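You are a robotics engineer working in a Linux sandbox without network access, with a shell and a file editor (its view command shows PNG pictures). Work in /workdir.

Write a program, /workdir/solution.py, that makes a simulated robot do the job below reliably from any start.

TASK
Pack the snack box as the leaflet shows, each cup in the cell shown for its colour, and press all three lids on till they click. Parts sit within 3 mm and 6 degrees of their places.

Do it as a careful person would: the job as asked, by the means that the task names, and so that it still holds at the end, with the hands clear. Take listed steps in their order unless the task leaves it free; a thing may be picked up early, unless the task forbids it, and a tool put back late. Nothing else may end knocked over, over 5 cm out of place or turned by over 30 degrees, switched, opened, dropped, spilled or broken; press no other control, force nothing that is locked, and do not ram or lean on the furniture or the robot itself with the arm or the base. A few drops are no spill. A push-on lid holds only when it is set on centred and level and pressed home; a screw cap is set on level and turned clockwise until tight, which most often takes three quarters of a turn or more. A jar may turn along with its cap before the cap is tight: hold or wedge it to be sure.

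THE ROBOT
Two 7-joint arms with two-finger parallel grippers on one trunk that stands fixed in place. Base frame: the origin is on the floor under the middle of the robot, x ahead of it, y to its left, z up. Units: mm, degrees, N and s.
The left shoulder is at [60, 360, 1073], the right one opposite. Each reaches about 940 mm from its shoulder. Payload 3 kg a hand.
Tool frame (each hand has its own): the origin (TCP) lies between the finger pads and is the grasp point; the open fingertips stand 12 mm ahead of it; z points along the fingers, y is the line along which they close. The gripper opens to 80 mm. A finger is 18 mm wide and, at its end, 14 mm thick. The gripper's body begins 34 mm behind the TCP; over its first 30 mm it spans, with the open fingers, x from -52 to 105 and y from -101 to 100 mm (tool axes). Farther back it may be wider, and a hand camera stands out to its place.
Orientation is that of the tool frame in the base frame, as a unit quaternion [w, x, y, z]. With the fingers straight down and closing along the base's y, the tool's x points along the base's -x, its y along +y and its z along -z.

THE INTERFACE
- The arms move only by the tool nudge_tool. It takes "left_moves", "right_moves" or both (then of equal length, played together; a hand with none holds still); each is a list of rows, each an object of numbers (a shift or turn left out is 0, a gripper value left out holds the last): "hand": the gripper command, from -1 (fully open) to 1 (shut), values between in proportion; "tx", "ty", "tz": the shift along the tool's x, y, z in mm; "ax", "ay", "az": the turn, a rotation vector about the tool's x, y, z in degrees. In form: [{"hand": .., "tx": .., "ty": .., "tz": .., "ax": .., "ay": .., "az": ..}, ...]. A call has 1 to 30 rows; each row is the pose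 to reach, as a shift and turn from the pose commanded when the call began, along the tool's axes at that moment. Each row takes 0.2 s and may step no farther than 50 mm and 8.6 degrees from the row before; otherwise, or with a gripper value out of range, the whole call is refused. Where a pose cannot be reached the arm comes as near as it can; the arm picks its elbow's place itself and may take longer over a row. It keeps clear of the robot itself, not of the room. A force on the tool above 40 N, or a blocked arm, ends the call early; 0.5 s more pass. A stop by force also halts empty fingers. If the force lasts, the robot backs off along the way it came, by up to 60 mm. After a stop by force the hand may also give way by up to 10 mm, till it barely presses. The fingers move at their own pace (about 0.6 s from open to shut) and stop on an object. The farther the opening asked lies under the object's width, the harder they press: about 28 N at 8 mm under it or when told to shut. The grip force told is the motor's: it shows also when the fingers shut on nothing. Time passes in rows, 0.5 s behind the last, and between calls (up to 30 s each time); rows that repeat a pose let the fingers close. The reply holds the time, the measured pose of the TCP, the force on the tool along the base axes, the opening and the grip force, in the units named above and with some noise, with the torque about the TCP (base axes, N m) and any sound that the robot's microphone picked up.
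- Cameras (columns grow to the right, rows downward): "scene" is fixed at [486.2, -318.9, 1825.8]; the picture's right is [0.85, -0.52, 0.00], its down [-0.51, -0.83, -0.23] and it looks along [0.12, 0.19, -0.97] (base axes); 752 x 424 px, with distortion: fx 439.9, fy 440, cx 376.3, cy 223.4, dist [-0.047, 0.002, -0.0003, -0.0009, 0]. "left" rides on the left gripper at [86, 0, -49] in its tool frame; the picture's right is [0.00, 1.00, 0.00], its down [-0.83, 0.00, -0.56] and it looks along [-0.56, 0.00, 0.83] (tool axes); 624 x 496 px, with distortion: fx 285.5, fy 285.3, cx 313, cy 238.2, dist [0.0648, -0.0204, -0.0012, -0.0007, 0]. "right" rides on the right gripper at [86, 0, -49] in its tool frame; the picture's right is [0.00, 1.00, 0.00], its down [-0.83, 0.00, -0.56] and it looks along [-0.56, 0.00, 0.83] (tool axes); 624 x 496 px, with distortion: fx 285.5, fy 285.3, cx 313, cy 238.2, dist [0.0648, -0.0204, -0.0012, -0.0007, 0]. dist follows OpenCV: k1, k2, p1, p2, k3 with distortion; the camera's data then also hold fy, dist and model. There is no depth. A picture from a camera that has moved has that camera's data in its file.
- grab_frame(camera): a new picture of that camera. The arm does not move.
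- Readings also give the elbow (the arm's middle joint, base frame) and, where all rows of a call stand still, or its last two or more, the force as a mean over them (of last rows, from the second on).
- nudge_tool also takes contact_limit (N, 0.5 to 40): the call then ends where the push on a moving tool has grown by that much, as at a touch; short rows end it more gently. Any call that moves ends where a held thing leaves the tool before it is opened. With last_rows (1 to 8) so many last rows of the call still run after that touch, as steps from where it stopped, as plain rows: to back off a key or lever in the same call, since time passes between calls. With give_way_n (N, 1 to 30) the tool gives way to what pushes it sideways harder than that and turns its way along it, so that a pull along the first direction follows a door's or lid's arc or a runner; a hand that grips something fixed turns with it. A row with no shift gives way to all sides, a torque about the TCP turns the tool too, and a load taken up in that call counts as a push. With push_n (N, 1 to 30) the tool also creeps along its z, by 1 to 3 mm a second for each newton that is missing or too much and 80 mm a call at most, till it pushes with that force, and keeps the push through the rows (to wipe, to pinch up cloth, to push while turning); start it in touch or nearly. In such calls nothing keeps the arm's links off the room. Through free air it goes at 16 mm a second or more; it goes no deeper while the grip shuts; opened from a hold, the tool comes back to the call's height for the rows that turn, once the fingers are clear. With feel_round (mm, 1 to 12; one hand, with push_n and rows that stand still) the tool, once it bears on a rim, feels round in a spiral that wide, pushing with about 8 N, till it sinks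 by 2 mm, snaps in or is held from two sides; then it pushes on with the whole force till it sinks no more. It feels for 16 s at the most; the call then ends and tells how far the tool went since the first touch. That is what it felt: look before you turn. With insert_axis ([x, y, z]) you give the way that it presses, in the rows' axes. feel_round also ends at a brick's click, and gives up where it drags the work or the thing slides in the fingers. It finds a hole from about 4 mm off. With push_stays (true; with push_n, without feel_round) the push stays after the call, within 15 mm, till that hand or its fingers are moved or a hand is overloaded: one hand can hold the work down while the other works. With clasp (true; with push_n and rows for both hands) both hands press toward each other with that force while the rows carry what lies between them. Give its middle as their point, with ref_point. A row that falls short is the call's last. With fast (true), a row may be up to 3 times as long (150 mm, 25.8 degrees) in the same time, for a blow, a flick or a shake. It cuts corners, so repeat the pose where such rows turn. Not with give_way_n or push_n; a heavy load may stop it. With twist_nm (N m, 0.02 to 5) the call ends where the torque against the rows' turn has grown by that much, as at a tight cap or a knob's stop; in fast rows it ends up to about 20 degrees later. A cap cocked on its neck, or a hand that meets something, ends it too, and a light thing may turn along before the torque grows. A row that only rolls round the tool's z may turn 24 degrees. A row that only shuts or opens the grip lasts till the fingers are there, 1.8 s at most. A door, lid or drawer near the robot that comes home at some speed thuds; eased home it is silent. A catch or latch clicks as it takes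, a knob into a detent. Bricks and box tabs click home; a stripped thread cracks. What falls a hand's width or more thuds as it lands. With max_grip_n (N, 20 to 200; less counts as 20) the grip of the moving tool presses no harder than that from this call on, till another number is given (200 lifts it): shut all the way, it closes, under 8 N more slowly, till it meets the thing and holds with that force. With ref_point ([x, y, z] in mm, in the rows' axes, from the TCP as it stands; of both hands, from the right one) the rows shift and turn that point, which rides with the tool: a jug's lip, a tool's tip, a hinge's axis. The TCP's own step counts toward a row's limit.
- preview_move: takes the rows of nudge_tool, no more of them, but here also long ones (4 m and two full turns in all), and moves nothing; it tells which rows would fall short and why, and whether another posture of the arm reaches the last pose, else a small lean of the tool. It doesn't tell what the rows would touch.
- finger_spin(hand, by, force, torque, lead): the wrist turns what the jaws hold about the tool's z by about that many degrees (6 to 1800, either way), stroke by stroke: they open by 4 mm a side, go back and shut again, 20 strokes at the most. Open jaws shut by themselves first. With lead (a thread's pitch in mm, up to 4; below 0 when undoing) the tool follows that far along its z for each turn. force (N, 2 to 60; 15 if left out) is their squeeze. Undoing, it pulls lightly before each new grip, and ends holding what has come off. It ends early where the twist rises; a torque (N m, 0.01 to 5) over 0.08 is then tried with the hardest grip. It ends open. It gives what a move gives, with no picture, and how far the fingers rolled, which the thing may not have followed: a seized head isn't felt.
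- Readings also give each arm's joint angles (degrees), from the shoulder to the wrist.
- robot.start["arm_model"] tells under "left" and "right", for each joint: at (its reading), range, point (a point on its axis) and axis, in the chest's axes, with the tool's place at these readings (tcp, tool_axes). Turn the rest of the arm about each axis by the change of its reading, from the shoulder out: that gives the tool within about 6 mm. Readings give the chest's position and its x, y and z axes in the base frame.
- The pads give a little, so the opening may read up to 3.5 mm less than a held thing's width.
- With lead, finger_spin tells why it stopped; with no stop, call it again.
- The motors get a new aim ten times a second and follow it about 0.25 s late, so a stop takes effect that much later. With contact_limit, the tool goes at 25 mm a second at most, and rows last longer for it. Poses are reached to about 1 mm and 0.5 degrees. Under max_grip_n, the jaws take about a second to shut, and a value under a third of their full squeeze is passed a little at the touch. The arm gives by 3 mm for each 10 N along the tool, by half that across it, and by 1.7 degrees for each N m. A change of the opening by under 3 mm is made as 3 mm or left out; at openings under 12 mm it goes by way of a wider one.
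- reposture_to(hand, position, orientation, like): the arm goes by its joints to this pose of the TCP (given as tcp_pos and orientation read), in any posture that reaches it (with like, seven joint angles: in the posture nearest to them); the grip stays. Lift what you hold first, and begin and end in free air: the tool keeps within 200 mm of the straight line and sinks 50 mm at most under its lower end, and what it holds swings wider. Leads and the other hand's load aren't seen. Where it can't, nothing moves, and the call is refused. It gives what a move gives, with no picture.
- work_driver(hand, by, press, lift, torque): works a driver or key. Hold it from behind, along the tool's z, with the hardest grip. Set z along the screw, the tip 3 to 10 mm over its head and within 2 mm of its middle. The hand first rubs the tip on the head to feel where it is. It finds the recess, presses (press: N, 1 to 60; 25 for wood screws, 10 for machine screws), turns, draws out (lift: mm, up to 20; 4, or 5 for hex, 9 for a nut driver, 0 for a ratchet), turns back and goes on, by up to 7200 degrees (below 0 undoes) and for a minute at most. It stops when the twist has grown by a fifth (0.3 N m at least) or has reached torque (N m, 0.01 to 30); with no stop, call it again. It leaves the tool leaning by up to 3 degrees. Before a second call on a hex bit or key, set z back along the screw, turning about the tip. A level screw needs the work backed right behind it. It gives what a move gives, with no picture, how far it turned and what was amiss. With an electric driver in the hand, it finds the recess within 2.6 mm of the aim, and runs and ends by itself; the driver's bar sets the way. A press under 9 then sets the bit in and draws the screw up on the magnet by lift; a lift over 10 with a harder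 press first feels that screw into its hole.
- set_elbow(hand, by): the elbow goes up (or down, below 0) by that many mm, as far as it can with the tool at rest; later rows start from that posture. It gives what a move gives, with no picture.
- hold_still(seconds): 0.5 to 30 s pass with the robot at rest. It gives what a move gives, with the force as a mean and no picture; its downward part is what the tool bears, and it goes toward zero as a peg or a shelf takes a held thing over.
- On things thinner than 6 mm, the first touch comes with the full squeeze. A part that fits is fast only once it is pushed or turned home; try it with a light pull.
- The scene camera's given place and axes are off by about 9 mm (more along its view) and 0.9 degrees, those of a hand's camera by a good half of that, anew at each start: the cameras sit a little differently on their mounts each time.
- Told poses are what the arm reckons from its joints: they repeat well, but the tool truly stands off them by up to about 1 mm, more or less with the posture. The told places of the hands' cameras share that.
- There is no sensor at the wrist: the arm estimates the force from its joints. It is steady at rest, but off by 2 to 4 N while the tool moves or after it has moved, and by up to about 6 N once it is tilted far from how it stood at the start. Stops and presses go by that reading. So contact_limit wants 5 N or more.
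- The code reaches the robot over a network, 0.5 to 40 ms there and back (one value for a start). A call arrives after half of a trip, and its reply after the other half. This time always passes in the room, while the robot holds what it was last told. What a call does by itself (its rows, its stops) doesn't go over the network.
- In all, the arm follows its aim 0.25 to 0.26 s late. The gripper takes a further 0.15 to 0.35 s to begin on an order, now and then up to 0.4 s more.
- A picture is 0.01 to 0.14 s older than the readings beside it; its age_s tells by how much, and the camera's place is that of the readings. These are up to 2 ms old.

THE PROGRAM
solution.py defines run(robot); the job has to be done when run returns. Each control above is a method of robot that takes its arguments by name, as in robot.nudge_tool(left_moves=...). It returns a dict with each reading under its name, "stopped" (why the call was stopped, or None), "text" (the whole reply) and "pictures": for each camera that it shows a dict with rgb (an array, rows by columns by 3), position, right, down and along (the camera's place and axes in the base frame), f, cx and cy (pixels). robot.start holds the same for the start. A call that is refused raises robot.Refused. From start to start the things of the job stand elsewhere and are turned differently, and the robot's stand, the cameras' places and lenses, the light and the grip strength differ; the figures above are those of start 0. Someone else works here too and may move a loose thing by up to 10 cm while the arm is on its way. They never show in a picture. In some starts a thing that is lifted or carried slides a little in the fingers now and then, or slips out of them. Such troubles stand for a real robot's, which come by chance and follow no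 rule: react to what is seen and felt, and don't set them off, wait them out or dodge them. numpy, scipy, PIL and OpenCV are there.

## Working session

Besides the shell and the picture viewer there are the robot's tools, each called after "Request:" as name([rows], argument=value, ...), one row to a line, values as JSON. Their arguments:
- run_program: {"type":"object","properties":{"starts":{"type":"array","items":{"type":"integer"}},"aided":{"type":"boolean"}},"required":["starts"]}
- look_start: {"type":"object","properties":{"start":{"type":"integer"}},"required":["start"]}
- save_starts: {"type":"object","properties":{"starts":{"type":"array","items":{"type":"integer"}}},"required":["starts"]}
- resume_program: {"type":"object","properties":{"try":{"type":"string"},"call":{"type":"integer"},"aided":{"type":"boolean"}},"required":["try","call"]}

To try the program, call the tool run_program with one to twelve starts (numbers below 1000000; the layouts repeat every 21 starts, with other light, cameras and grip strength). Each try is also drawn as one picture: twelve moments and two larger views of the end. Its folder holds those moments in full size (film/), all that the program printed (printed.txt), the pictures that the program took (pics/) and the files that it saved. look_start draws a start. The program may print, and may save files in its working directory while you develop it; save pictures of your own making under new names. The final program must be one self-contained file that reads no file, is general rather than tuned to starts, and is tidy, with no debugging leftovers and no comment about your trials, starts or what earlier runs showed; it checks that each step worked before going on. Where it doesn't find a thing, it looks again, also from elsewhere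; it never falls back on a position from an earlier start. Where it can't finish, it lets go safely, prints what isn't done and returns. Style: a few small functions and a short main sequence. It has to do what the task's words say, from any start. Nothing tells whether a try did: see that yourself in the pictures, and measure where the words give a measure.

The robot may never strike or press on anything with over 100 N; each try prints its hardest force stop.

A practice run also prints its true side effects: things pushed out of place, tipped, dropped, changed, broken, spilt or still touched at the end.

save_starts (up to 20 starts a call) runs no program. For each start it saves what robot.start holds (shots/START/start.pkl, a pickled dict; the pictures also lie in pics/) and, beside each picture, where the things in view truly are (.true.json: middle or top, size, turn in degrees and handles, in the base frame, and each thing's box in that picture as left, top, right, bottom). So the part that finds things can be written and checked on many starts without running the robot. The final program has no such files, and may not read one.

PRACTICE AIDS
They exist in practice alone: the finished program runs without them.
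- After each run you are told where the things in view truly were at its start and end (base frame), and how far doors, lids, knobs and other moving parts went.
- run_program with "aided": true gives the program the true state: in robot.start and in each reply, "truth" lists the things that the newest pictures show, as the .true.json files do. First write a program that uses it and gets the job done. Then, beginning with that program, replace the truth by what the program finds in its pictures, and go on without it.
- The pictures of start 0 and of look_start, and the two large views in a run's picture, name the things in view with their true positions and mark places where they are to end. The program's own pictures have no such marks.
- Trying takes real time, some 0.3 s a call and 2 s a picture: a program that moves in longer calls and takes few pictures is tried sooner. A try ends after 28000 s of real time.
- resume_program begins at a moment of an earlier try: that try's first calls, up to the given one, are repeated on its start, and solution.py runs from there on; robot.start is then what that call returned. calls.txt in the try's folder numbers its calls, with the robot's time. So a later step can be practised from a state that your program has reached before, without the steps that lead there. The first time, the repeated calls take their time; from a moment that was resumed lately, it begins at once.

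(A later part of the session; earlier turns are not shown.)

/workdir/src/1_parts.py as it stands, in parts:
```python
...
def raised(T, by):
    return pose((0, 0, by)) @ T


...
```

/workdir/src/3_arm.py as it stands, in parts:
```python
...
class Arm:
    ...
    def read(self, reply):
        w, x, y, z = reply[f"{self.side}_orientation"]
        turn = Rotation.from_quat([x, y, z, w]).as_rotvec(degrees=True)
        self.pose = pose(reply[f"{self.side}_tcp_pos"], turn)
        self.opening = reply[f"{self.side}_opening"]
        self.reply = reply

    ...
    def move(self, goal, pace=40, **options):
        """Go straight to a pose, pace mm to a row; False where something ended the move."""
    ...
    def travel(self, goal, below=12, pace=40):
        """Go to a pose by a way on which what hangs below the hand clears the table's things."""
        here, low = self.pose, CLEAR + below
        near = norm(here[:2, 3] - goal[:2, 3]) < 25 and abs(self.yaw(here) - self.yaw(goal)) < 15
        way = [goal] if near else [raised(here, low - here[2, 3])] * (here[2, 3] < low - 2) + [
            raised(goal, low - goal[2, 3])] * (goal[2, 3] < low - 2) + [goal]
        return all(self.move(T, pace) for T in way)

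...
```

```bash
cd /workdir && cat src/2_vision.py
```

```text
# ---------------------------------------------------------------- seeing

class View:
    """An undistorted hand camera picture, with the hand's pose when it was taken."""

    def __init__(self, picture, arm):
        self.arm, self.hand = arm, arm.pose
        self.K = np.array([[picture["f"], 0, picture["cx"]],
                           [0, picture.get("fy", picture["f"]), picture["cy"]], [0, 0, 1]])
        size = picture["rgb"].shape[1::-1]
        u, v = cv2.initUndistortRectifyMap(self.K, np.array(picture.get("dist", [0] * 5), float),
                                           None, self.K, size, cv2.CV_32FC1)
        rgb = cv2.remap(picture["rgb"].astype(np.float32) / 255, u, v, cv2.INTER_LINEAR)
        self.rgb = cv2.GaussianBlur(rgb, (0, 0), .7)
        self.open = ((u > 4) & (v > 4) & (u < size[0] - 5) & (v < size[1] - 5)).astype(np.float32)
        self.masks = {}
        self.hide(hand_pieces(arm.opening)[:-2], self.hand, 8 if arm.calibrated else 40)

    def project(self, points, mount=None):
        camera = self.hand @ (self.arm.mount if mount is None else mount)
        rays = (points - camera[:3, 3]) @ camera[:3, :3] @ self.K.T
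        return rays[..., :2] / np.maximum(rays[..., 2:], 1)

    def hide(self, pieces, T, margin=8):
        """Leave out what these pieces cover."""
        for piece in pieces:
            hull = cv2.convexHull(np.clip(self.project(apply(T, piece)), -9e3, 9e3).astype(np.int32))
            cv2.fillConvexPoly(self.open, hull, 0)
            cv2.polylines(self.open, [hull], True, 0, margin)

    def mask(self, colour):
        """How well each pixel matches a colour, from 0 to 1."""
        if colour not in self.masks:
            hue, sat, value = cv2.split(cv2.cvtColor(self.rgb, cv2.COLOR_RGB2HSV))
            if colour == "white":
                wood = value[self.mask("wood") > .9]
                level = np.median(wood if wood.size > 2000 else value)
                fits = np.clip((self.rgb.min(2) / level - .5) / .4, 0, 1) * np.clip(3.5 - 10 * sat, 0, 1)
            else:
                middle, span, least = COLOURS[colour]
                fits = (np.clip(3 - 3 * abs(wrap(hue - middle)) / span, 0, 1)
                        * np.clip((sat - least) / .12 + .5, 0, 1))
            self.masks[colour] = fits.astype(np.float32)
        return self.masks[colour]

    def overhead(self, colour, grid):
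        """The colour's mask at these points of the room, NaN where they are not in sight."""
        pixels = self.project(grid)
        return np.where(sample(self.open, pixels) > .99, sample(self.mask(colour), pixels), np.nan)


def sample(image, pixels):
    return cv2.remap(image, np.clip(pixels, -9, 9e3).astype(np.float32), None, cv2.INTER_LINEAR)


def border(view, pieces, T, mount):
    """Points round the pieces' picture, their normals, and a pixel's distance outside it."""
    points, normals, lines = [], [], []
    for piece in pieces:
        pixels = np.clip(view.project(apply(T, piece), mount), -900, 1500)
        a = cv2.convexHull(pixels.astype(np.float32), returnPoints=False)[:, 0]
        b = np.roll(a, -1)
        length = norm(pixels[b] - pixels[a], axis=1) + 1e-9
        out = (pixels[b] - pixels[a])[:, ::-1] * [1, -1] / length[:, None]
        count = (length / 2.5 + .8).astype(int)
        side = np.repeat(range(len(a)), count)
        part = ((np.arange(len(side)) - (count.cumsum() - count)[side] + .5) / count[side])[:, None]
        points.append(piece[a[side]] * (1 - part) + piece[b[side]] * part)
        normals.append(out[side])
        lines.append((out, (out * pixels[a]).sum(1)))

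    def beyond(pixels):
        return np.min([(pixels @ out.T - offset).max(1) for out, offset in lines], axis=0)

    points, normals = np.vstack(points), np.vstack(normals)
    outer = beyond(view.project(apply(T, points), mount)) > -.1
    return points[outer], normals[outer], beyond


def outline(view, kind, T, reach=0, mount=None):
    """Points where the part's colour may end: its silhouette and, as shaded sides lose their
    colour, the edge of its top. Sides too narrow to tell the two apart are left out."""
    points, normals, beyond = border(view, kind.pieces, T, mount)
    outer = np.ones(len(points), bool)
    pixels = view.project(apply(T, points), mount)
    keep = outer
    if kind is not BOX:
        top, top_normals, beyond_top = border(view, [p[len(p) // 2:] for p in kind.pieces], T, mount)
        top_pixels = view.project(apply(T, top), mount)
        side = np.r_[beyond_top(pixels), -beyond(top_pixels)]
        points, normals = np.vstack([points, top]), np.vstack([normals, top_normals])
        pixels, outer = np.vstack([pixels, top_pixels]), np.r_[outer, np.zeros(len(top), bool)]
        keep = (side > reach + 2) | outer & ((side < .7) | (reach == 0))
    if len(pixels):
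        keep = keep & (sample(view.open, pixels[None])[0] > .99)
    return points[keep], pixels[keep], normals[keep], outer[keep]


def edge_offsets(view, colour, pixels, normals, reach):
    """How far out along each normal the colour ends; NaN where no such edge is near."""
    steps = np.arange(-reach - 3, reach + 3.1, .5)
    line = pixels[:, None] + steps[:, None] * normals[:, None]
    rgb, inside = sample(view.rgb, line), sample(view.mask(colour), line)
    own = (rgb * inside[..., None] ** 2).sum((0, 1)) + 1e-6
    own, ground = own / norm(own), rgb[:, 12:] / (norm(rgb[:, 12:], axis=2, keepdims=True) + 1e-6)
    apart = own - (.6 if colour == "white" else .97) * (ground @ own)[..., None] * ground
    change = ((rgb[:, 4:-8] - rgb[:, 8:-4]) * apart).sum(2).clip(0)
    ends = np.maximum(inside[:, :-12], inside[:, 3:-9]) - np.minimum(inside[:, 12:], inside[:, 9:-3])
    ends *= sample(view.open, line)[:, 6:-6]
    steps, rows = steps[6:-6], np.arange(len(pixels))
    best = np.argmax(change * ends * np.exp(-.5 * (steps / reach) ** 2), axis=1).clip(1, len(steps) - 2)
    before, peak, after = (change[rows, best + k] for k in (-1, 0, 1))
    finer = np.clip((before - after) / np.minimum(2 * (before - 2 * peak + after), -1e-6), -1, 1)
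    return np.where((ends[rows, best] > .25) & (peak > .004), steps[best] + finer / 2, np.nan)


def match(view, kind, T, reach, mount=None):
    """Outline points, their normals and the edge pixels found for them."""
    points, pixels, normals, _ = outline(view, kind, T, reach, mount)
    if not len(points):
        return points, normals, pixels
    offsets = edge_offsets(view, kind.colour, pixels, normals, reach)
    found = np.isfinite(offsets)
    return points[found], normals[found], (pixels + offsets[:, None] * normals)[found]


def support(view, kind, T):
    """The share of a part's outline that the picture bears out."""
    _, pixels, normals, outer = outline(view, kind, T)
    if outer.sum() < 20:
        return 0.0
    return min(1, np.sum(abs(edge_offsets(view, kind.colour, pixels, normals, 3)) < 2) / outer.sum())


def align(kind, views, model, spread, reaches):
    """Parameters that put the outline on the edges; model maps them to (pose, camera mount)."""
    x, spread = np.zeros(len(spread)), np.array(spread, float) + 1e-4
    for reach in reaches:
        T, mount = model(x)
        matches = [match(view, kind, T, reach, mount) for view in views]

        def misfit(x):
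            T, mount = model(x)
            return np.concatenate([((view.project(apply(T, points), mount) - edges) * normals).sum(1)
                                   for view, (points, normals, edges) in zip(views, matches)])

        r = misfit(x)
        J = np.array([(misfit(x + step) - r) * 100 for step in np.eye(len(x)) / 100]).T
        move = np.zeros(len(x))
        for scale in (reach, reach / 2, reach / 3, reach / 3):
            weighted = J.T * .4 / (1 + ((r + J @ move) / scale) ** 2)
            move = -np.linalg.solve(weighted @ J + np.diag(spread ** -2), weighted @ r + x / spread ** 2)
        x = x + move
    return model(x)


def fit(kind, T, views, spread, reaches=(8, 5, 3, 2), about=None):
    """Refine a part's pose; spread is its freedom in shift and turn, in the frame about."""
    about = T if about is None else about
    rest = inv(about) @ T
    return align(kind, views, lambda x: (about @ pose(x[:3], x[3:]) @ rest, None), spread, reaches)[0]


LEVEL = (20, 20, .3, 0, 0, 10)


def settle(kind, T, views):
    """Refine the pose of a loose part, which may lean on a tray's edge."""
    if kind is BOX:
        return fit(kind, T, views, LEVEL, (16, 8, 5, 3, 2))
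    lean = 1 if kind in (SHORT, LONG, LID) else 10
    return fit(kind, T, views, (10, 10, lean / 2, lean, lean, 0 if kind.round else 8), (10, 8, 5, 3, 2, 2))


def stencil(kind, yaw, cell):
    """Weights that respond to the border of a part's top seen from above."""
    half = int((max(norm(piece[:, :2], axis=1).max() for piece in kind.pieces) + 7) / cell)
    top = np.zeros((2 * half + 1,) * 2, np.uint8)
    for piece in kind.pieces:
        corners = (apply(flat(0, 0, 0, yaw), piece)[:, :2] / cell + half) * 16
        cv2.fillConvexPoly(top, cv2.convexHull(corners.astype(np.int32)), 1, shift=4)
    band = cv2.getStructuringElement(cv2.MORPH_ELLIPSE, (7, 7))
    inner, outer = top - cv2.erode(top, band), cv2.dilate(top, band) - top
    return (inner / inner.sum() - outer / outer.sum()).astype(np.float32)


def table_grid(middle, radius, cell, z):
    x, y = np.meshgrid(*(np.arange(m - radius, m + radius, cell) for m in middle[:2]))
    return np.dstack([x, y, np.full(x.shape, z)])


def detect(kind, views, middle, radius, foot):
    """Poses of the parts of this kind that the pictures show, the surest first."""
    cell = 3 if kind is BOX else 1.5
    grid = table_grid(middle, radius, cell, foot + kind.height)
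    seen = np.array([view.overhead(kind.colour, grid) for view in views])
    top = (np.nansum(seen, 0) / np.isfinite(seen).sum(0).clip(1)).astype(np.float32)
    yaws = [0] if kind.round else np.arange(-90, 90, 2 if kind.width < 5 else 6)
    scores = np.array([cv2.filter2D(top, -1, stencil(kind, yaw, cell)) for yaw in yaws])
    score, found = scores.max(0), []
    for _ in range(8):
        at = np.unravel_index(score.argmax(), score.shape)
        if score[at] < .15:
            break
        T = settle(kind, flat(*grid[at][:2], foot, yaws[scores[:, at[0], at[1]].argmax()]), views)
        score[norm(grid - grid[at], axis=2) < 25] = 0
        shares = [support(view, kind, T) for view in views if in_sight(view, kind, T)]
        if shares and abs(T[2, 3] - foot) < 14:
            found.append((np.mean(shares) / 2 + max(shares) / 2, T))
    poses = []
    for share, T in sorted(found, key=lambda item: -item[0]):
        if share > .62 and not any(covers(kind, other, T[:3, 3]) for other in poses):
            poses.append(T)
    return poses


def in_sight(view, kind, T):
    corners = view.project(apply(T, np.vstack(kind.pieces)))
    return sample(view.open, corners[None]).mean() > .7


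def covers(kind, T, point):
    """Whether a point lies over the part or just beside it."""
    return np.all(abs(apply(inv(T), point)[:2]) < np.vstack(kind.pieces).max(0)[:2] + 15)
```

```bash
cd /workdir && cat src/4_job.py src/9_dev.py; cat mk.sh dev.py offl.py
```

```text
# ---------------------------------------------------------------- the table

class Bench:
    """Both arms and what they have found out about the table."""

    def __init__(self, robot):
        self.left, self.right = Arm(robot, "left"), Arm(robot, "right")
        self.box, self.loose, self.packed, self.views = None, [], [], []

    def use(self, arm):
        """Take the other arm out of the way."""
        other = self.other(arm)
        if other.pose[1, 3] * other.sign < 380:
            other.park()
        return arm

    def other(self, arm):
        return self.left if arm is self.right else self.right

    def arm_for(self, T):
        return self.use(self.left if T[1, 3] > self.box[1, 3] else self.right)

    def obstacles(self, but=None):
        """Points on the top edges of all things but the one at that pose."""
        things = self.loose + [(kind, self.box @ slot) for kind, slot in self.packed] + [(BOX, self.box)]
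        return np.vstack([apply(T, top_edges(kind)) for kind, T in things
                          if but is None or norm(T[:2, 3] - but[:2, 3]) > 20] + [np.zeros(3)])

    def in_box(self, T):
        return np.all(abs(apply(inv(self.box), T[:3, 3])[:2]) < (100, 67))


def top_edges(kind):
    rings = [piece[len(piece) // 2:] for piece in kind.pieces + [LID_DOME] * (kind is LID)]
    return np.vstack([np.linspace(a, b, 1 + int(norm(a - b) / 4), endpoint=False)
                      for ring in rings for a, b in zip(ring, np.roll(ring, 1, axis=0))])


def room(hand, opening, obstacles):
    """The least distance of the hand from the obstacles, negative where it would hit one."""
    points = apply(inv(hand), obstacles)
    return min(np.maximum(piece.min(0) - points, points - piece.max(0)).max(1).min()
               for piece in hand_pieces(opening))


def find_box(bench, arm):
    """Look for the box where it was last seen, then from farther away."""
    spots = [(650, 0, 380), (520, 0, 380), (780, 0, 380), (650, 150 * arm.sign, 380)]
    if bench.box is not None:
        spots.insert(0, (*bench.box[:2, 3], 230))
    for x, y, distance in spots:
        view = arm.look_from(arm.vantage(np.array([x, y, TABLE + 40]), distance))
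        if bench.box is not None and arm.calibrated and track_box(bench, view):
            return view
        for T in detect(BOX, [view], (x, y), 350, TABLE):
            keep_box(bench, T)
            return view
    raise Trouble("the box is not to be seen")


def keep_box(bench, T):
    """Note the box's pose; of its two like ends, the one chosen first stays ahead."""
    before = 90 if bench.box is None else heading(bench.box)
    bench.box = T @ flat(0, 0, 0, 180 * (abs(wrap(heading(T) - before)) > 90))


def track_box(bench, view):
    T = fit(BOX, bench.box, [view], (3, 3, .2, 0, 0, 2))
    if support(view, BOX, T) > .55:
        bench.box = T
    return bench.box is T


def calibrate(bench, arm):
    """Find how the camera sits on the hand from several views of the box."""
    bench.use(arm)
    told = arm.mount
    for _ in range(3):
        find_box(bench, arm)
        middle = apply(bench.box, (0, 0, 40))
        views = [arm.look_from(arm.vantage(middle, distance, turn * arm.sign, pitch))
                 for turn, pitch, distance in ((60, 15, 210), (0, 0, 300), (0, 30, 190),
                                               (-60, 15, 210), (-125, 20, 230))]
        box, arm.mount = align(
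            BOX, views, lambda x: (bench.box @ flat(*x[:4]), told @ pose(x[4:7], x[7:])),
            (15, 15, 1, 3, 6, 6, 12, 1, 1, 1), (30, 20, 12, 8, 5, 3, 2, 2))
        if min(support(view, BOX, box) for view in views) > .6:
            bench.box, arm.calibrated = box, True
            bench.views += views
            return
        arm.mount = told
    raise Trouble(f"the {arm.side} camera's pictures of the box do not agree")


LOOSE = (SHORT, LONG, BLOCK, OLIVE, CHEESE, CUCUMBER, PEPPER, POT, DIP_LID, LID)


def survey(bench, arm, kinds=LOOSE):
    """Look over this arm's side of the table and note the loose parts there."""
    bench.use(arm)
    x, y = bench.box[:2, 3] + (0, 290 * arm.sign)
    spots = [np.array([x + dx, y + dy * arm.sign, TABLE]) for dx, dy in ((-90, -50), (-30, 60), (90, 0))]
    views = [arm.look_from(arm.vantage(spot, 330)) for spot in spots]
    bench.views += views
    mine = lambda T: (T[1, 3] - bench.box[1, 3]) * arm.sign > 0
    bench.loose = [(kind, T) for kind, T in bench.loose if not (kind in kinds and mine(T))]
    bench.loose += [(kind, T) for kind in kinds for T in detect(kind, views, (x, y), 340, TABLE + TRAY)
                    if not bench.in_box(T)]


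def locate(bench, kind):
    """The arm that is to fetch a part of this kind, its view of it and the part's pose."""
    for attempt in range(3):
        for guess in sorted((T for k, T in bench.loose if k is kind), key=lambda T: abs(T[1, 3] - bench.box[1, 3])):
            arm = bench.arm_for(guess)
            view = arm.look_from(arm.vantage(apply(guess, (0, 0, kind.height)), 190))
            bench.loose = [item for item in bench.loose if item[1] is not guess]
            found = [T for T in detect(kind, [view], guess[:2, 3], 200, TABLE + TRAY) if not bench.in_box(T)]
            if found:
                T = min(found, key=lambda T: norm(T[:2, 3] - guess[:2, 3]))
                bench.loose = [(k, other) for k, other in bench.loose
                               if k is not kind or norm(T[:2, 3] - other[:2, 3]) > 20] + [(kind, T)]
                return arm, view, T
        for arm in (bench.right, bench.left):
            survey(bench, arm)
    raise Trouble(f"no {kind.name} is to be seen")


# ---------------------------------------------------------------- picking and placing

def upright(T):
    return T if tilt(T) > 4 else flat(*T[:3, 3], heading(T))


def hold(kind, pitch=0, higher=0):
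    """The hand's pose on a part that it holds."""
    a = np.radians(pitch)
    return down((0, 0, kind.tips + higher + 12 * np.cos(a) + 9 * abs(np.sin(a))), 0, pitch)


def plan_grasp(bench, arm, kind, T):
    """The turn of the part's frame and the hold that leave the hand most room."""
    obstacles, T = bench.obstacles(but=T), upright(T)

    def cost(choice):
        turn, pitch, higher = choice
        hand = T @ flat(0, 0, 0, turn) @ hold(kind, pitch, higher)
        return (3 * arm.strain(raised(hand, 25)) + 3 * arm.strain(hand) + .3 * abs(pitch) + higher
                + 3 * max(0, 6 - room(hand, kind.width + 16, obstacles))
                + 15 * abs(hand[2, 1]) + 15 * max(0, -hand[2, 0]) + abs(arm.yaw(hand)) / 90)

    turn, pitch, higher = min(product(range(0, 360, 15 if kind.round else 180),
                                      (0, 10, 20, 30, 38) if kind.round else (0,),
                                      (0, 4, 8) if kind is BLOCK else (0,)), key=cost)
    return flat(0, 0, 0, turn), hold(kind, pitch, higher)


def pick(bench, kind):
    """Take a part of this kind; gives the arm and the part's pose in its tool frame."""
    for attempt in range(5):
        arm, first, T = locate(bench, kind)
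        turn, grasp = plan_grasp(bench, arm, kind, T)
        arm.travel(raised(upright(T) @ turn @ grasp, 55))
        second = arm.look()
        T = settle(kind, T, [first, second])
        note("pick", kind, T, [first, second])
        if min(support(view, kind, T) for view in (first, second)) < .55:
            continue
        goal = upright(T) @ turn @ grasp
        arm.grip(kind.width + 16)
        arm.trim(raised(goal, 24))
        if arm.move(goal, 6, contact_limit=7):
            arm.trim(goal)
            arm.grip(kind.width - 9)
            if abs(arm.opening - kind.width) < 4:
                bench.loose = [item for item in bench.loose if norm(item[1][:2, 3] - T[:2, 3]) > 20]
                return arm, inv(grasp)
            arm.grip(kind.width + 16)
        arm.move(raised(arm.pose, 50))
    raise Trouble(f"the {kind.name} could not be gripped")


def inspect(bench, arm, kind, held):
    """Look at the box and at how the part sits in the fingers now."""
    view = arm.look()
    spread = (4, .7, 4, 2, 8, 0) if kind.round else (3, .4, 3, .4, 3, .4)
    T = fit(kind, arm.pose @ held, [view], spread, (20, 12, 8, 5, 3, 2, 2), about=arm.pose)
    note("held", kind, T, [view], arm.pose @ held)
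    if support(view, kind, T) > .5:
        held = inv(arm.pose) @ T
    view.hide(kind.pieces, T)
    track_box(bench, view)
    note("box", BOX, bench.box, [view])
    return held


def place(bench, arm, kind, held, slot):
    turns = (45, 135, 225, 315) if kind.round else (0, 180)

    def cost(turn):
        hand = bench.box @ slot @ flat(0, 0, 0, turn) @ inv(held)
        return 3 * arm.strain(hand) + abs(wrap(arm.yaw(hand) - arm.bearing(hand[:3, 3]))) / 30

    slot = slot @ flat(0, 0, 0, min(turns, key=cost))
    hover = (RIM + 22 if kind.round or kind is LID else RIM + 10) - slot[2, 3]
    below = held[2, 3]
    arm.travel(raised(bench.box @ slot @ inv(held), hover), below, 25)
    held = inspect(bench, arm, kind, held)
    goal = bench.box @ slot @ inv(held)
    arm.trim(raised(goal, hover - 5))
    arm.move(raised(goal, -3), 5, contact_limit=7)
    note("short by", arm.pose[2, 3] - goal[2, 3], arm.pose[:2, 3] - goal[:2, 3])
    arm.grip(kind.width + (5 if kind is BLOCK else 9))
    arm.move(raised(arm.pose, 45), 15)
    bench.packed.append((kind, slot))


def press(bench, arm, kind, slot):
    top = apply(bench.box @ slot, (0, 0, kind.height + 12))
    T = down(top, heading(arm.pose))
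    arm.grip(0)
    arm.trim(raised(T, 16))
    arm.move(raised(T, -8), 2, contact_limit=6)
    for force in (10, 16, 22, 30):
        arm.send([{}] * 10, push_n=force)
        note("press", force, arm.pose[2, 3] - T[2, 3])
    arm.move(raised(T, 30), 15)


def pack(bench, kind, slot):
    arm, held = pick(bench, kind)
    place(bench, arm, kind, held, slot)
    if kind in (DIP_LID, LID):
        press(bench, arm, kind, slot)
    view = find_box(bench, arm)
    T = fit(kind, bench.box @ slot, [view], (3, 3, .5, .5, .5, 3), (5, 3, 2))
    note("after", kind, T, [view], bench.box @ slot)


def shift_box(bench, goal):
    """Slide the box to a pose, holding it by the wall."""
    arm = bench.use(bench.right)
    holds = [down((x, y, BOX.tips + 12), yaw + flip) for flip in (0, 180)
             for x, y, yaw in ((0, 67.5, 0), (0, -67.5, 0), (100.5, 30, 90), (-100.5, -30, 90))]
    grasp = min(holds, key=lambda G: sum(arm.strain(T @ G) * 10 + abs(arm.yaw(T @ G)) / 30 for T in (bench.box, goal)))
    arm.travel(raised(bench.box @ grasp, 30))
    arm.grip(24)
    arm.move(bench.box @ grasp, 6, contact_limit=7)
    arm.grip(0)
    arm.move(raised(goal @ grasp, .5), 10, contact_limit=12)
    arm.grip(24)
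    arm.move(raised(arm.pose, 40))
    bench.box = goal
    find_box(bench, arm)
    note("box", BOX, bench.box, [], goal)


STEPS = ([(SHORT, flat(x, 0, FLOOR, 90)) for x in (33, -33)]
         + [(BLOCK, flat(x, 0, FLOOR, 90)) for x in (-66.75, 0, 66.75)]
         + [(LONG, flat(0, 0, DECK))]
         + [(kind, flat(x, y, DECK)) for kind, x, y in (
             (OLIVE, -66.5, 33.5), (CHEESE, 66.5, -33.5), (CUCUMBER, 66.5, 33.5), (PEPPER, -66.5, -33.5),
             (POT, 0, 33.5), (POT, 0, -33.5))]
         + [(DIP_LID, flat(0, y, DECK + 34)) for y in (33.5, -33.5)]
         + [(LID, flat(0, 0, 44))])


def run(robot):
    bench = Bench(robot)
    for arm in (bench.left, bench.right):
        calibrate(bench, arm)
        note("calib", arm.side, screw(arm.mount), desc(bench.box))
        survey(bench, arm)
    note("loose", [(k.name, desc(T)) for k, T in bench.loose])
    shift_box(bench, flat(590, 20, bench.box[2, 3], heading(bench.box) - 12))
    for kind, slot in STEPS:
        pack(bench, kind, slot)
    bench.left.park()

# ---------------------------------------------------------------- practice-only logging
import pickle, sys, traceback, time
np.set_printoptions(linewidth=250, suppress=True, precision=1)
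LOG, NOTES = [], []
def desc(T):
    return f"({T[0,3]:.1f},{T[1,3]:.1f},{T[2,3]:.1f}) y{heading(T):.1f} t{tilt(T):.1f}"
def note(what, *a):
    if a and isinstance(a[0], Kind):
        kind, T, views = a[:3]
        s = f"{what} {kind.name} {desc(T)} sup {[round(float(support(v, kind, T)), 2) for v in views]}"
        if len(a) > 3: s += f" off {screw(inv(a[3]) @ T)}"
        truth = next((r['truth'] for n, k, r in LOG[::-1] if isinstance(r, dict) and 'truth' in r), None)
        if truth:
            truth = truth['things'] if isinstance(truth, dict) else truth
            mid = apply(T, (0, 0, 27 if kind is BOX else kind.height / 2))
            c = [t for t in truth if t['name'].endswith(kind.name)]
            if c:
                t = min(c, key=lambda t: norm(t['centre'] - mid))
                s += f" | true-est {t['centre'] - mid} y{t['yaw']} t{t['tilt']}"
        NOTES.append((what, kind.name, T, [(v.index, v.hand, v.arm.mount, v.gap) for v in views]))
        print(f"[{len(LOG)}] n{len(NOTES) - 1}", s)
    else:
        print(f"[{len(LOG)}]", what, *a)
_init = View.__init__
def _vinit(self, picture, arm):
    _init(self, picture, arm); self.index, self.gap = len(LOG) - 1, arm.opening
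View.__init__ = _vinit
class Tap:
    def __init__(s, robot):
        s.robot, s.start, s.Refused = robot, robot.start, robot.Refused
    def __getattr__(s, name):
        def call(**kw):
            r = getattr(s.robot, name)(**kw)
            LOG.append((name, kw, r))
            odd = [l for l in r['text'].split('\n') if not l.startswith(('t:', 'left_', 'right_', 'chest', 'taken', 'left joints', 'right joints'))]
            side = 'left' if 'left_moves' in kw else 'right'
            if odd or VERBOSE and name == 'nudge_tool' and (len(kw) > 1 or 'hand' in kw[side + '_moves'][0]):
                print(f"   [{len(LOG) - 1}] {side} t{r.get('t')}", {k: v for k, v in kw.items() if 'moves' not in k}, r.get(side + '_tcp_pos'), 'F', r.get(side + '_contact_force'), 'open', r.get(side + '_opening'), r.get(side + '_gripper_force'), ' / '.join(odd)[:230])
            return r
        return call
VERBOSE = True
_run = run
def run(robot):
    try:
        _run(Tap(robot))
    except Exception:
        traceback.print_exc(file=sys.stdout)
    pickle.dump((robot.start, LOG, NOTES), open('log.pkl', 'wb'))
    print('cpu', time.process_time())
cd /workdir; cat src/[1-9]*.py > solution.py; python3 -c "import runpy; runpy.run_path('solution.py')"
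import pickle,cv2,numpy as np,json
def ray(p,uv):
    K=np.array([[p['f'],0,p['cx']],[0,p['fy'],p['cy']],[0,0,1]])
    n=cv2.undistortPoints(np.array(uv,float).reshape(-1,1,2),K,np.array(p['dist'],float)).reshape(-1,2)
    d=n[:,:1]*p['right']+n[:,1:]*p['down']+p['along']
    return d/np.linalg.norm(d,axis=1,keepdims=True)
def onz(p,uv,z):
    d=ray(p,uv); return p['position']+d*((z-p['position'][2])/d[:,2:])
def tri(obs):
    A=np.zeros((3,3));b=np.zeros(3)
    for p,uv in obs:
        d=ray(p,uv)[0];M=np.eye(3)-np.outer(d,d);A+=M;b+=M@p['position']
    return np.linalg.solve(A,b)
def sheet(ims,name,nc=3,scale=1,labels=None):
    out=[]
    for k,im in enumerate(ims):
        im=np.ascontiguousarray(im[:,:,::-1])
        if scale!=1: im=cv2.resize(im,None,fx=scale,fy=scale,interpolation=cv2.INTER_AREA if scale<1 else cv2.INTER_CUBIC)
        cv2.putText(im,str(labels[k] if labels is not None else k),(4,18),0,0.6,(0,255,255),2); out.append(im)
    while len(out)%nc: out.append(out[0]*0)
    cv2.imwrite('/workdir/tmp/'+name,np.vstack([np.hstack(out[j:j+nc]) for j in range(0,len(out),nc)]),[1,90])
import pickle,glob,numpy as np,cv2,time
from dev import sheet
np.set_printoptions(linewidth=200,suppress=True,precision=2)
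exec(''.join(open(f).read() for f in sorted(glob.glob('/workdir/src/[1-8]*.py'))))
class FA:
    def __init__(s,T,mount,opening,cal=True): s.pose,s.mount,s.opening,s.calibrated=T,mount,opening,cal
def draw(v,kind,T,im=None,col=(1,0,1),s=1):
    if im is None: im=cv2.resize(v.rgb*(.6+.4*v.open[...,None]),None,fx=s,fy=s,interpolation=cv2.INTER_CUBIC)
    for a in outline(v,kind,T)[1]: cv2.circle(im,tuple(np.round((a+.5)*s-.5).astype(int).tolist()),1 if s>1 else 0,col,-1)
    return im
def u8(im): return (np.clip(im,0,1)*255).astype(np.uint8)
def desc(T,h=0):
    p=apply(T,[0,0,h]); return f"({p[0]:.1f},{p[1]:.1f},{p[2]-h:.1f}) y{heading(T):.1f} t{tilt(T):.1f}"
def crop(v,kind,T,reach=2,s=3,half=150,gain=1.3):
    im=cv2.resize(v.rgb*(.6+.4*v.open[...,None])*gain,None,fx=s,fy=s,interpolation=cv2.INTER_CUBIC)
    for a in outline(v,kind,T,reach)[1]: cv2.circle(im,tuple(np.round((a+.5)*s-.5).astype(int).tolist()),1,(1,0,1),-1)
    for a in match(v,kind,T,reach)[2]: cv2.circle(im,tuple(np.round((a+.5)*s-.5).astype(int).tolist()),1,(0,1,0),-1)
    u=np.clip((v.project(apply(T,[0,0,kind.height*.7]))*s).astype(int),0,[624*s,496*s])
    return u8(np.pad(im,((half,half),(half,half),(0,0)))[u[1]:u[1]+2*half,u[0]:u[0]+2*half])
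```

```bash
cd /workdir && python3 - <<'E'
s=open('src/3_arm.py').read()
old=s[s.index("        way = [goal] if near"):s.index("        return all(self.move(T, pace)")]
new="""        way = [] if near else [raised(T, low - T[2, 3]) for T in (here, goal) if T[2, 3] < low - 2]
"""
s=s.replace(old,new).replace("for T in way)","for T in way + [goal])")
open('src/3_arm.py','w').write(s)
E
sh mk.sh
```

```text
(no output)
```

Request:
run_program(starts=[1], aided=true)

```text
start 1: the program ran to its end; ended at 667 s after 492 calls; force stops 0; side effects: none; picture: runs/007_start1/film.png
truly, at the start (base frame, mm): snack box middle [661.0, 0.0, 767.0], turned 8.0 degrees; cooling block middle [566.0, 359.0, 758.0], turned -75.0 degrees; cooling block middle [564.0, 247.0, 758.0], turned -90.0 degrees; cooling block middle [564.0, 159.0, 758.0], turned -90.0 degrees; short divider middle [560.0, -245.0, 772.0], turned 0.0 degrees; short divider middle [560.0, -285.0, 772.0], turned 0.0 degrees; long divider middle [600.0, -205.0, 762.0], turned 0.0 degrees; pepper cup middle [613.0, -451.0, 770.0], turned -40.0 degrees; cucumber cup middle [522.0, -347.0, 770.0], turned -90.0 degrees; cheese cup middle [606.0, -347.0, 770.0], turned -90.0 degrees; olive cup middle [508.0, -437.0, 770.0], turned -25.0 degrees; hummus pot middle [678.0, -330.0, 770.0], turned -6.0 degrees; hummus pot middle [690.0, -430.0, 770.0], turned -90.0 degrees; dip lid middle [865.0, -341.0, 746.0], turned -58.0 degrees; dip lid middle [777.0, -430.0, 754.0], turned -90.0 degrees; snack box lid middle [736.0, 247.0, 778.0], turned -90.0 degrees
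truly, at the end (base frame, mm): snack box middle [596.0, 13.0, 767.0], turned -1.0 degrees; cooling block middle [661.0, 13.0, 754.0], turned 179.0 degrees; cooling block middle [596.0, 16.0, 754.0], turned 178.0 degrees; cooling block middle [530.0, 18.0, 754.0], turned 178.0 degrees; short divider middle [629.0, 13.0, 768.0], turned 89.0 degrees; short divider middle [563.0, 14.0, 768.0], turned 89.0 degrees; long divider middle [596.0, 14.0, 778.0], turned -1.0 degrees; pepper cup middle [528.0, -17.0, 786.0], turned 80.0 degrees; cucumber cup middle [664.0, 45.0, 786.0], turned -45.0 degrees; cheese cup middle [663.0, -21.0, 786.0], turned -39.0 degrees; olive cup middle [530.0, 51.0, 786.0], turned 20.0 degrees; hummus pot middle [595.0, 46.0, 786.0], turned 39.0 degrees; hummus pot middle [668.0, -339.0, 770.0], turned -82.0 degrees; dip lid middle [595.0, 46.0, 806.0], turned -147.0 degrees; dip lid middle [597.0, -22.0, 770.0], turned -29.0 degrees; snack box lid middle [596.0, 13.0, 815.0], turned -2.0 degrees
9.6 0.1 
[447] n56 after dip lid (597.3,-21.0,795.7) y-0.3 t0.1 sup [0.43] off [ 2.1 -0.9 -0.1 -0.   0.1 -0.1] | true-est [ -0.3  -1.  -31.7] y-29.0 t0
[452] n57 pick box lid (733.5,248.5,747.4) y-89.0 t2.3 sup [1.0, 0.9] | true-est [ 1.4 -0.9  0.7] y-90.0 t0
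   [452] left t615.4 {} [734.2, 247.8, 857.8] F [-0.7, -1.5, 1.7] open 30.4 0.1 
   [455] left t619.3 {'contact_limit': 7} [733.7, 248.7, 802.8] F [0.0, -0.7, 0.5] open 30.4 0.0 
   [459] left t623.5 {} [733.4, 248.7, 803.2] F [-2.4, -2.2, 0.5] open 15.8 30.9 
[464] n58 held box lid (592.5,14.7,817.6) y-0.5 t1.2 sup [0.58] off [-2.9  0.4  3.6 -0.1  1.2 -0.2] | true-est [ 3.8 -0.7 -3.6] y0.0 t0
[464] n59 box box (595.3,13.4,738.7) y-0.2 t0.0 sup [0.0] | true-est [0.7 0.6 1.3] y-1.0 t0
   [467] left t633.3 {'contact_limit': 7} [597.1, 12.8, 845.0] F [-0.3, 1.0, -1.1] open 15.8 31.6 stopped in row 6 (left hand): the force on the tool changed by as much as was asked; the commanded pose now lies on the row's line, as far along as the tool got
[468] short by 10.801570517588289 [ 0.  -0.1]
   [468] left t634.8 {} [597.2, 12.8, 845.1] F [0.5, 0.2, -0.2] open 22.6 0.0 
   [470] left t637.8 {} [597.1, 13.1, 890.3] F [-1.1, -1.0, 0.7] open 0.0 23.7 
   [474] left t643.4 {'contact_limit': 6} [595.5, 13.2, 857.5] F [-1.0, -1.4, 2.0] open 0.0 24.1 heard: snap / stopped in row 11 (left hand): the force on the tool changed by as much as was asked; the commanded pose now lies on the row's line, as far along as the tool got
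   [475] left t645.9 {'push_n': 10} [595.6, 13.2, 857.4] F [-2.7, 0.9, 9.8] open 0.0 24.2 
[476] press 10 2.680033479814142
   [476] left t648.4 {'push_n': 16} [595.8, 13.1, 857.4] F [-5.5, 2.9, 17.4] open 0.0 23.7 
[477] press 16 2.680033479814142
   [477] left t650.9 {'push_n': 22} [596.0, 13.0, 857.4] F [-5.1, 1.7, 20.9] open 0.0 23.9 
[478] press 22 2.680033479814142
   [478] left t653.4 {'push_n': 30} [596.2, 12.7, 857.3] F [-8.7, 4.3, 30.2] open 0.0 24.1 
[479] press 30 2.5800334798141193
   [481] left t657.3 {} [594.4, 13.7, 869.8] F [0.3, 0.1, 0.4] open 80.0 0.1 
Traceback (most recent call last):
  File "solution.py", line 769, in run
    _run(Tap(robot))
    ~~~~^^^^^^^^^^^^
  File "solution.py", line 722, in run
    pack(bench, kind, slot)
    ~~~~^^^^^^^^^^^^^^^^^^^
  File "solution.py", line 680, in pack
    view = find_box(bench, arm)
  File "solution.py", line 503, in find_box
    raise Trouble("the box is not to be seen")
<run_path>.Trouble: the box is not to be seen
cpu 20.18873243
```

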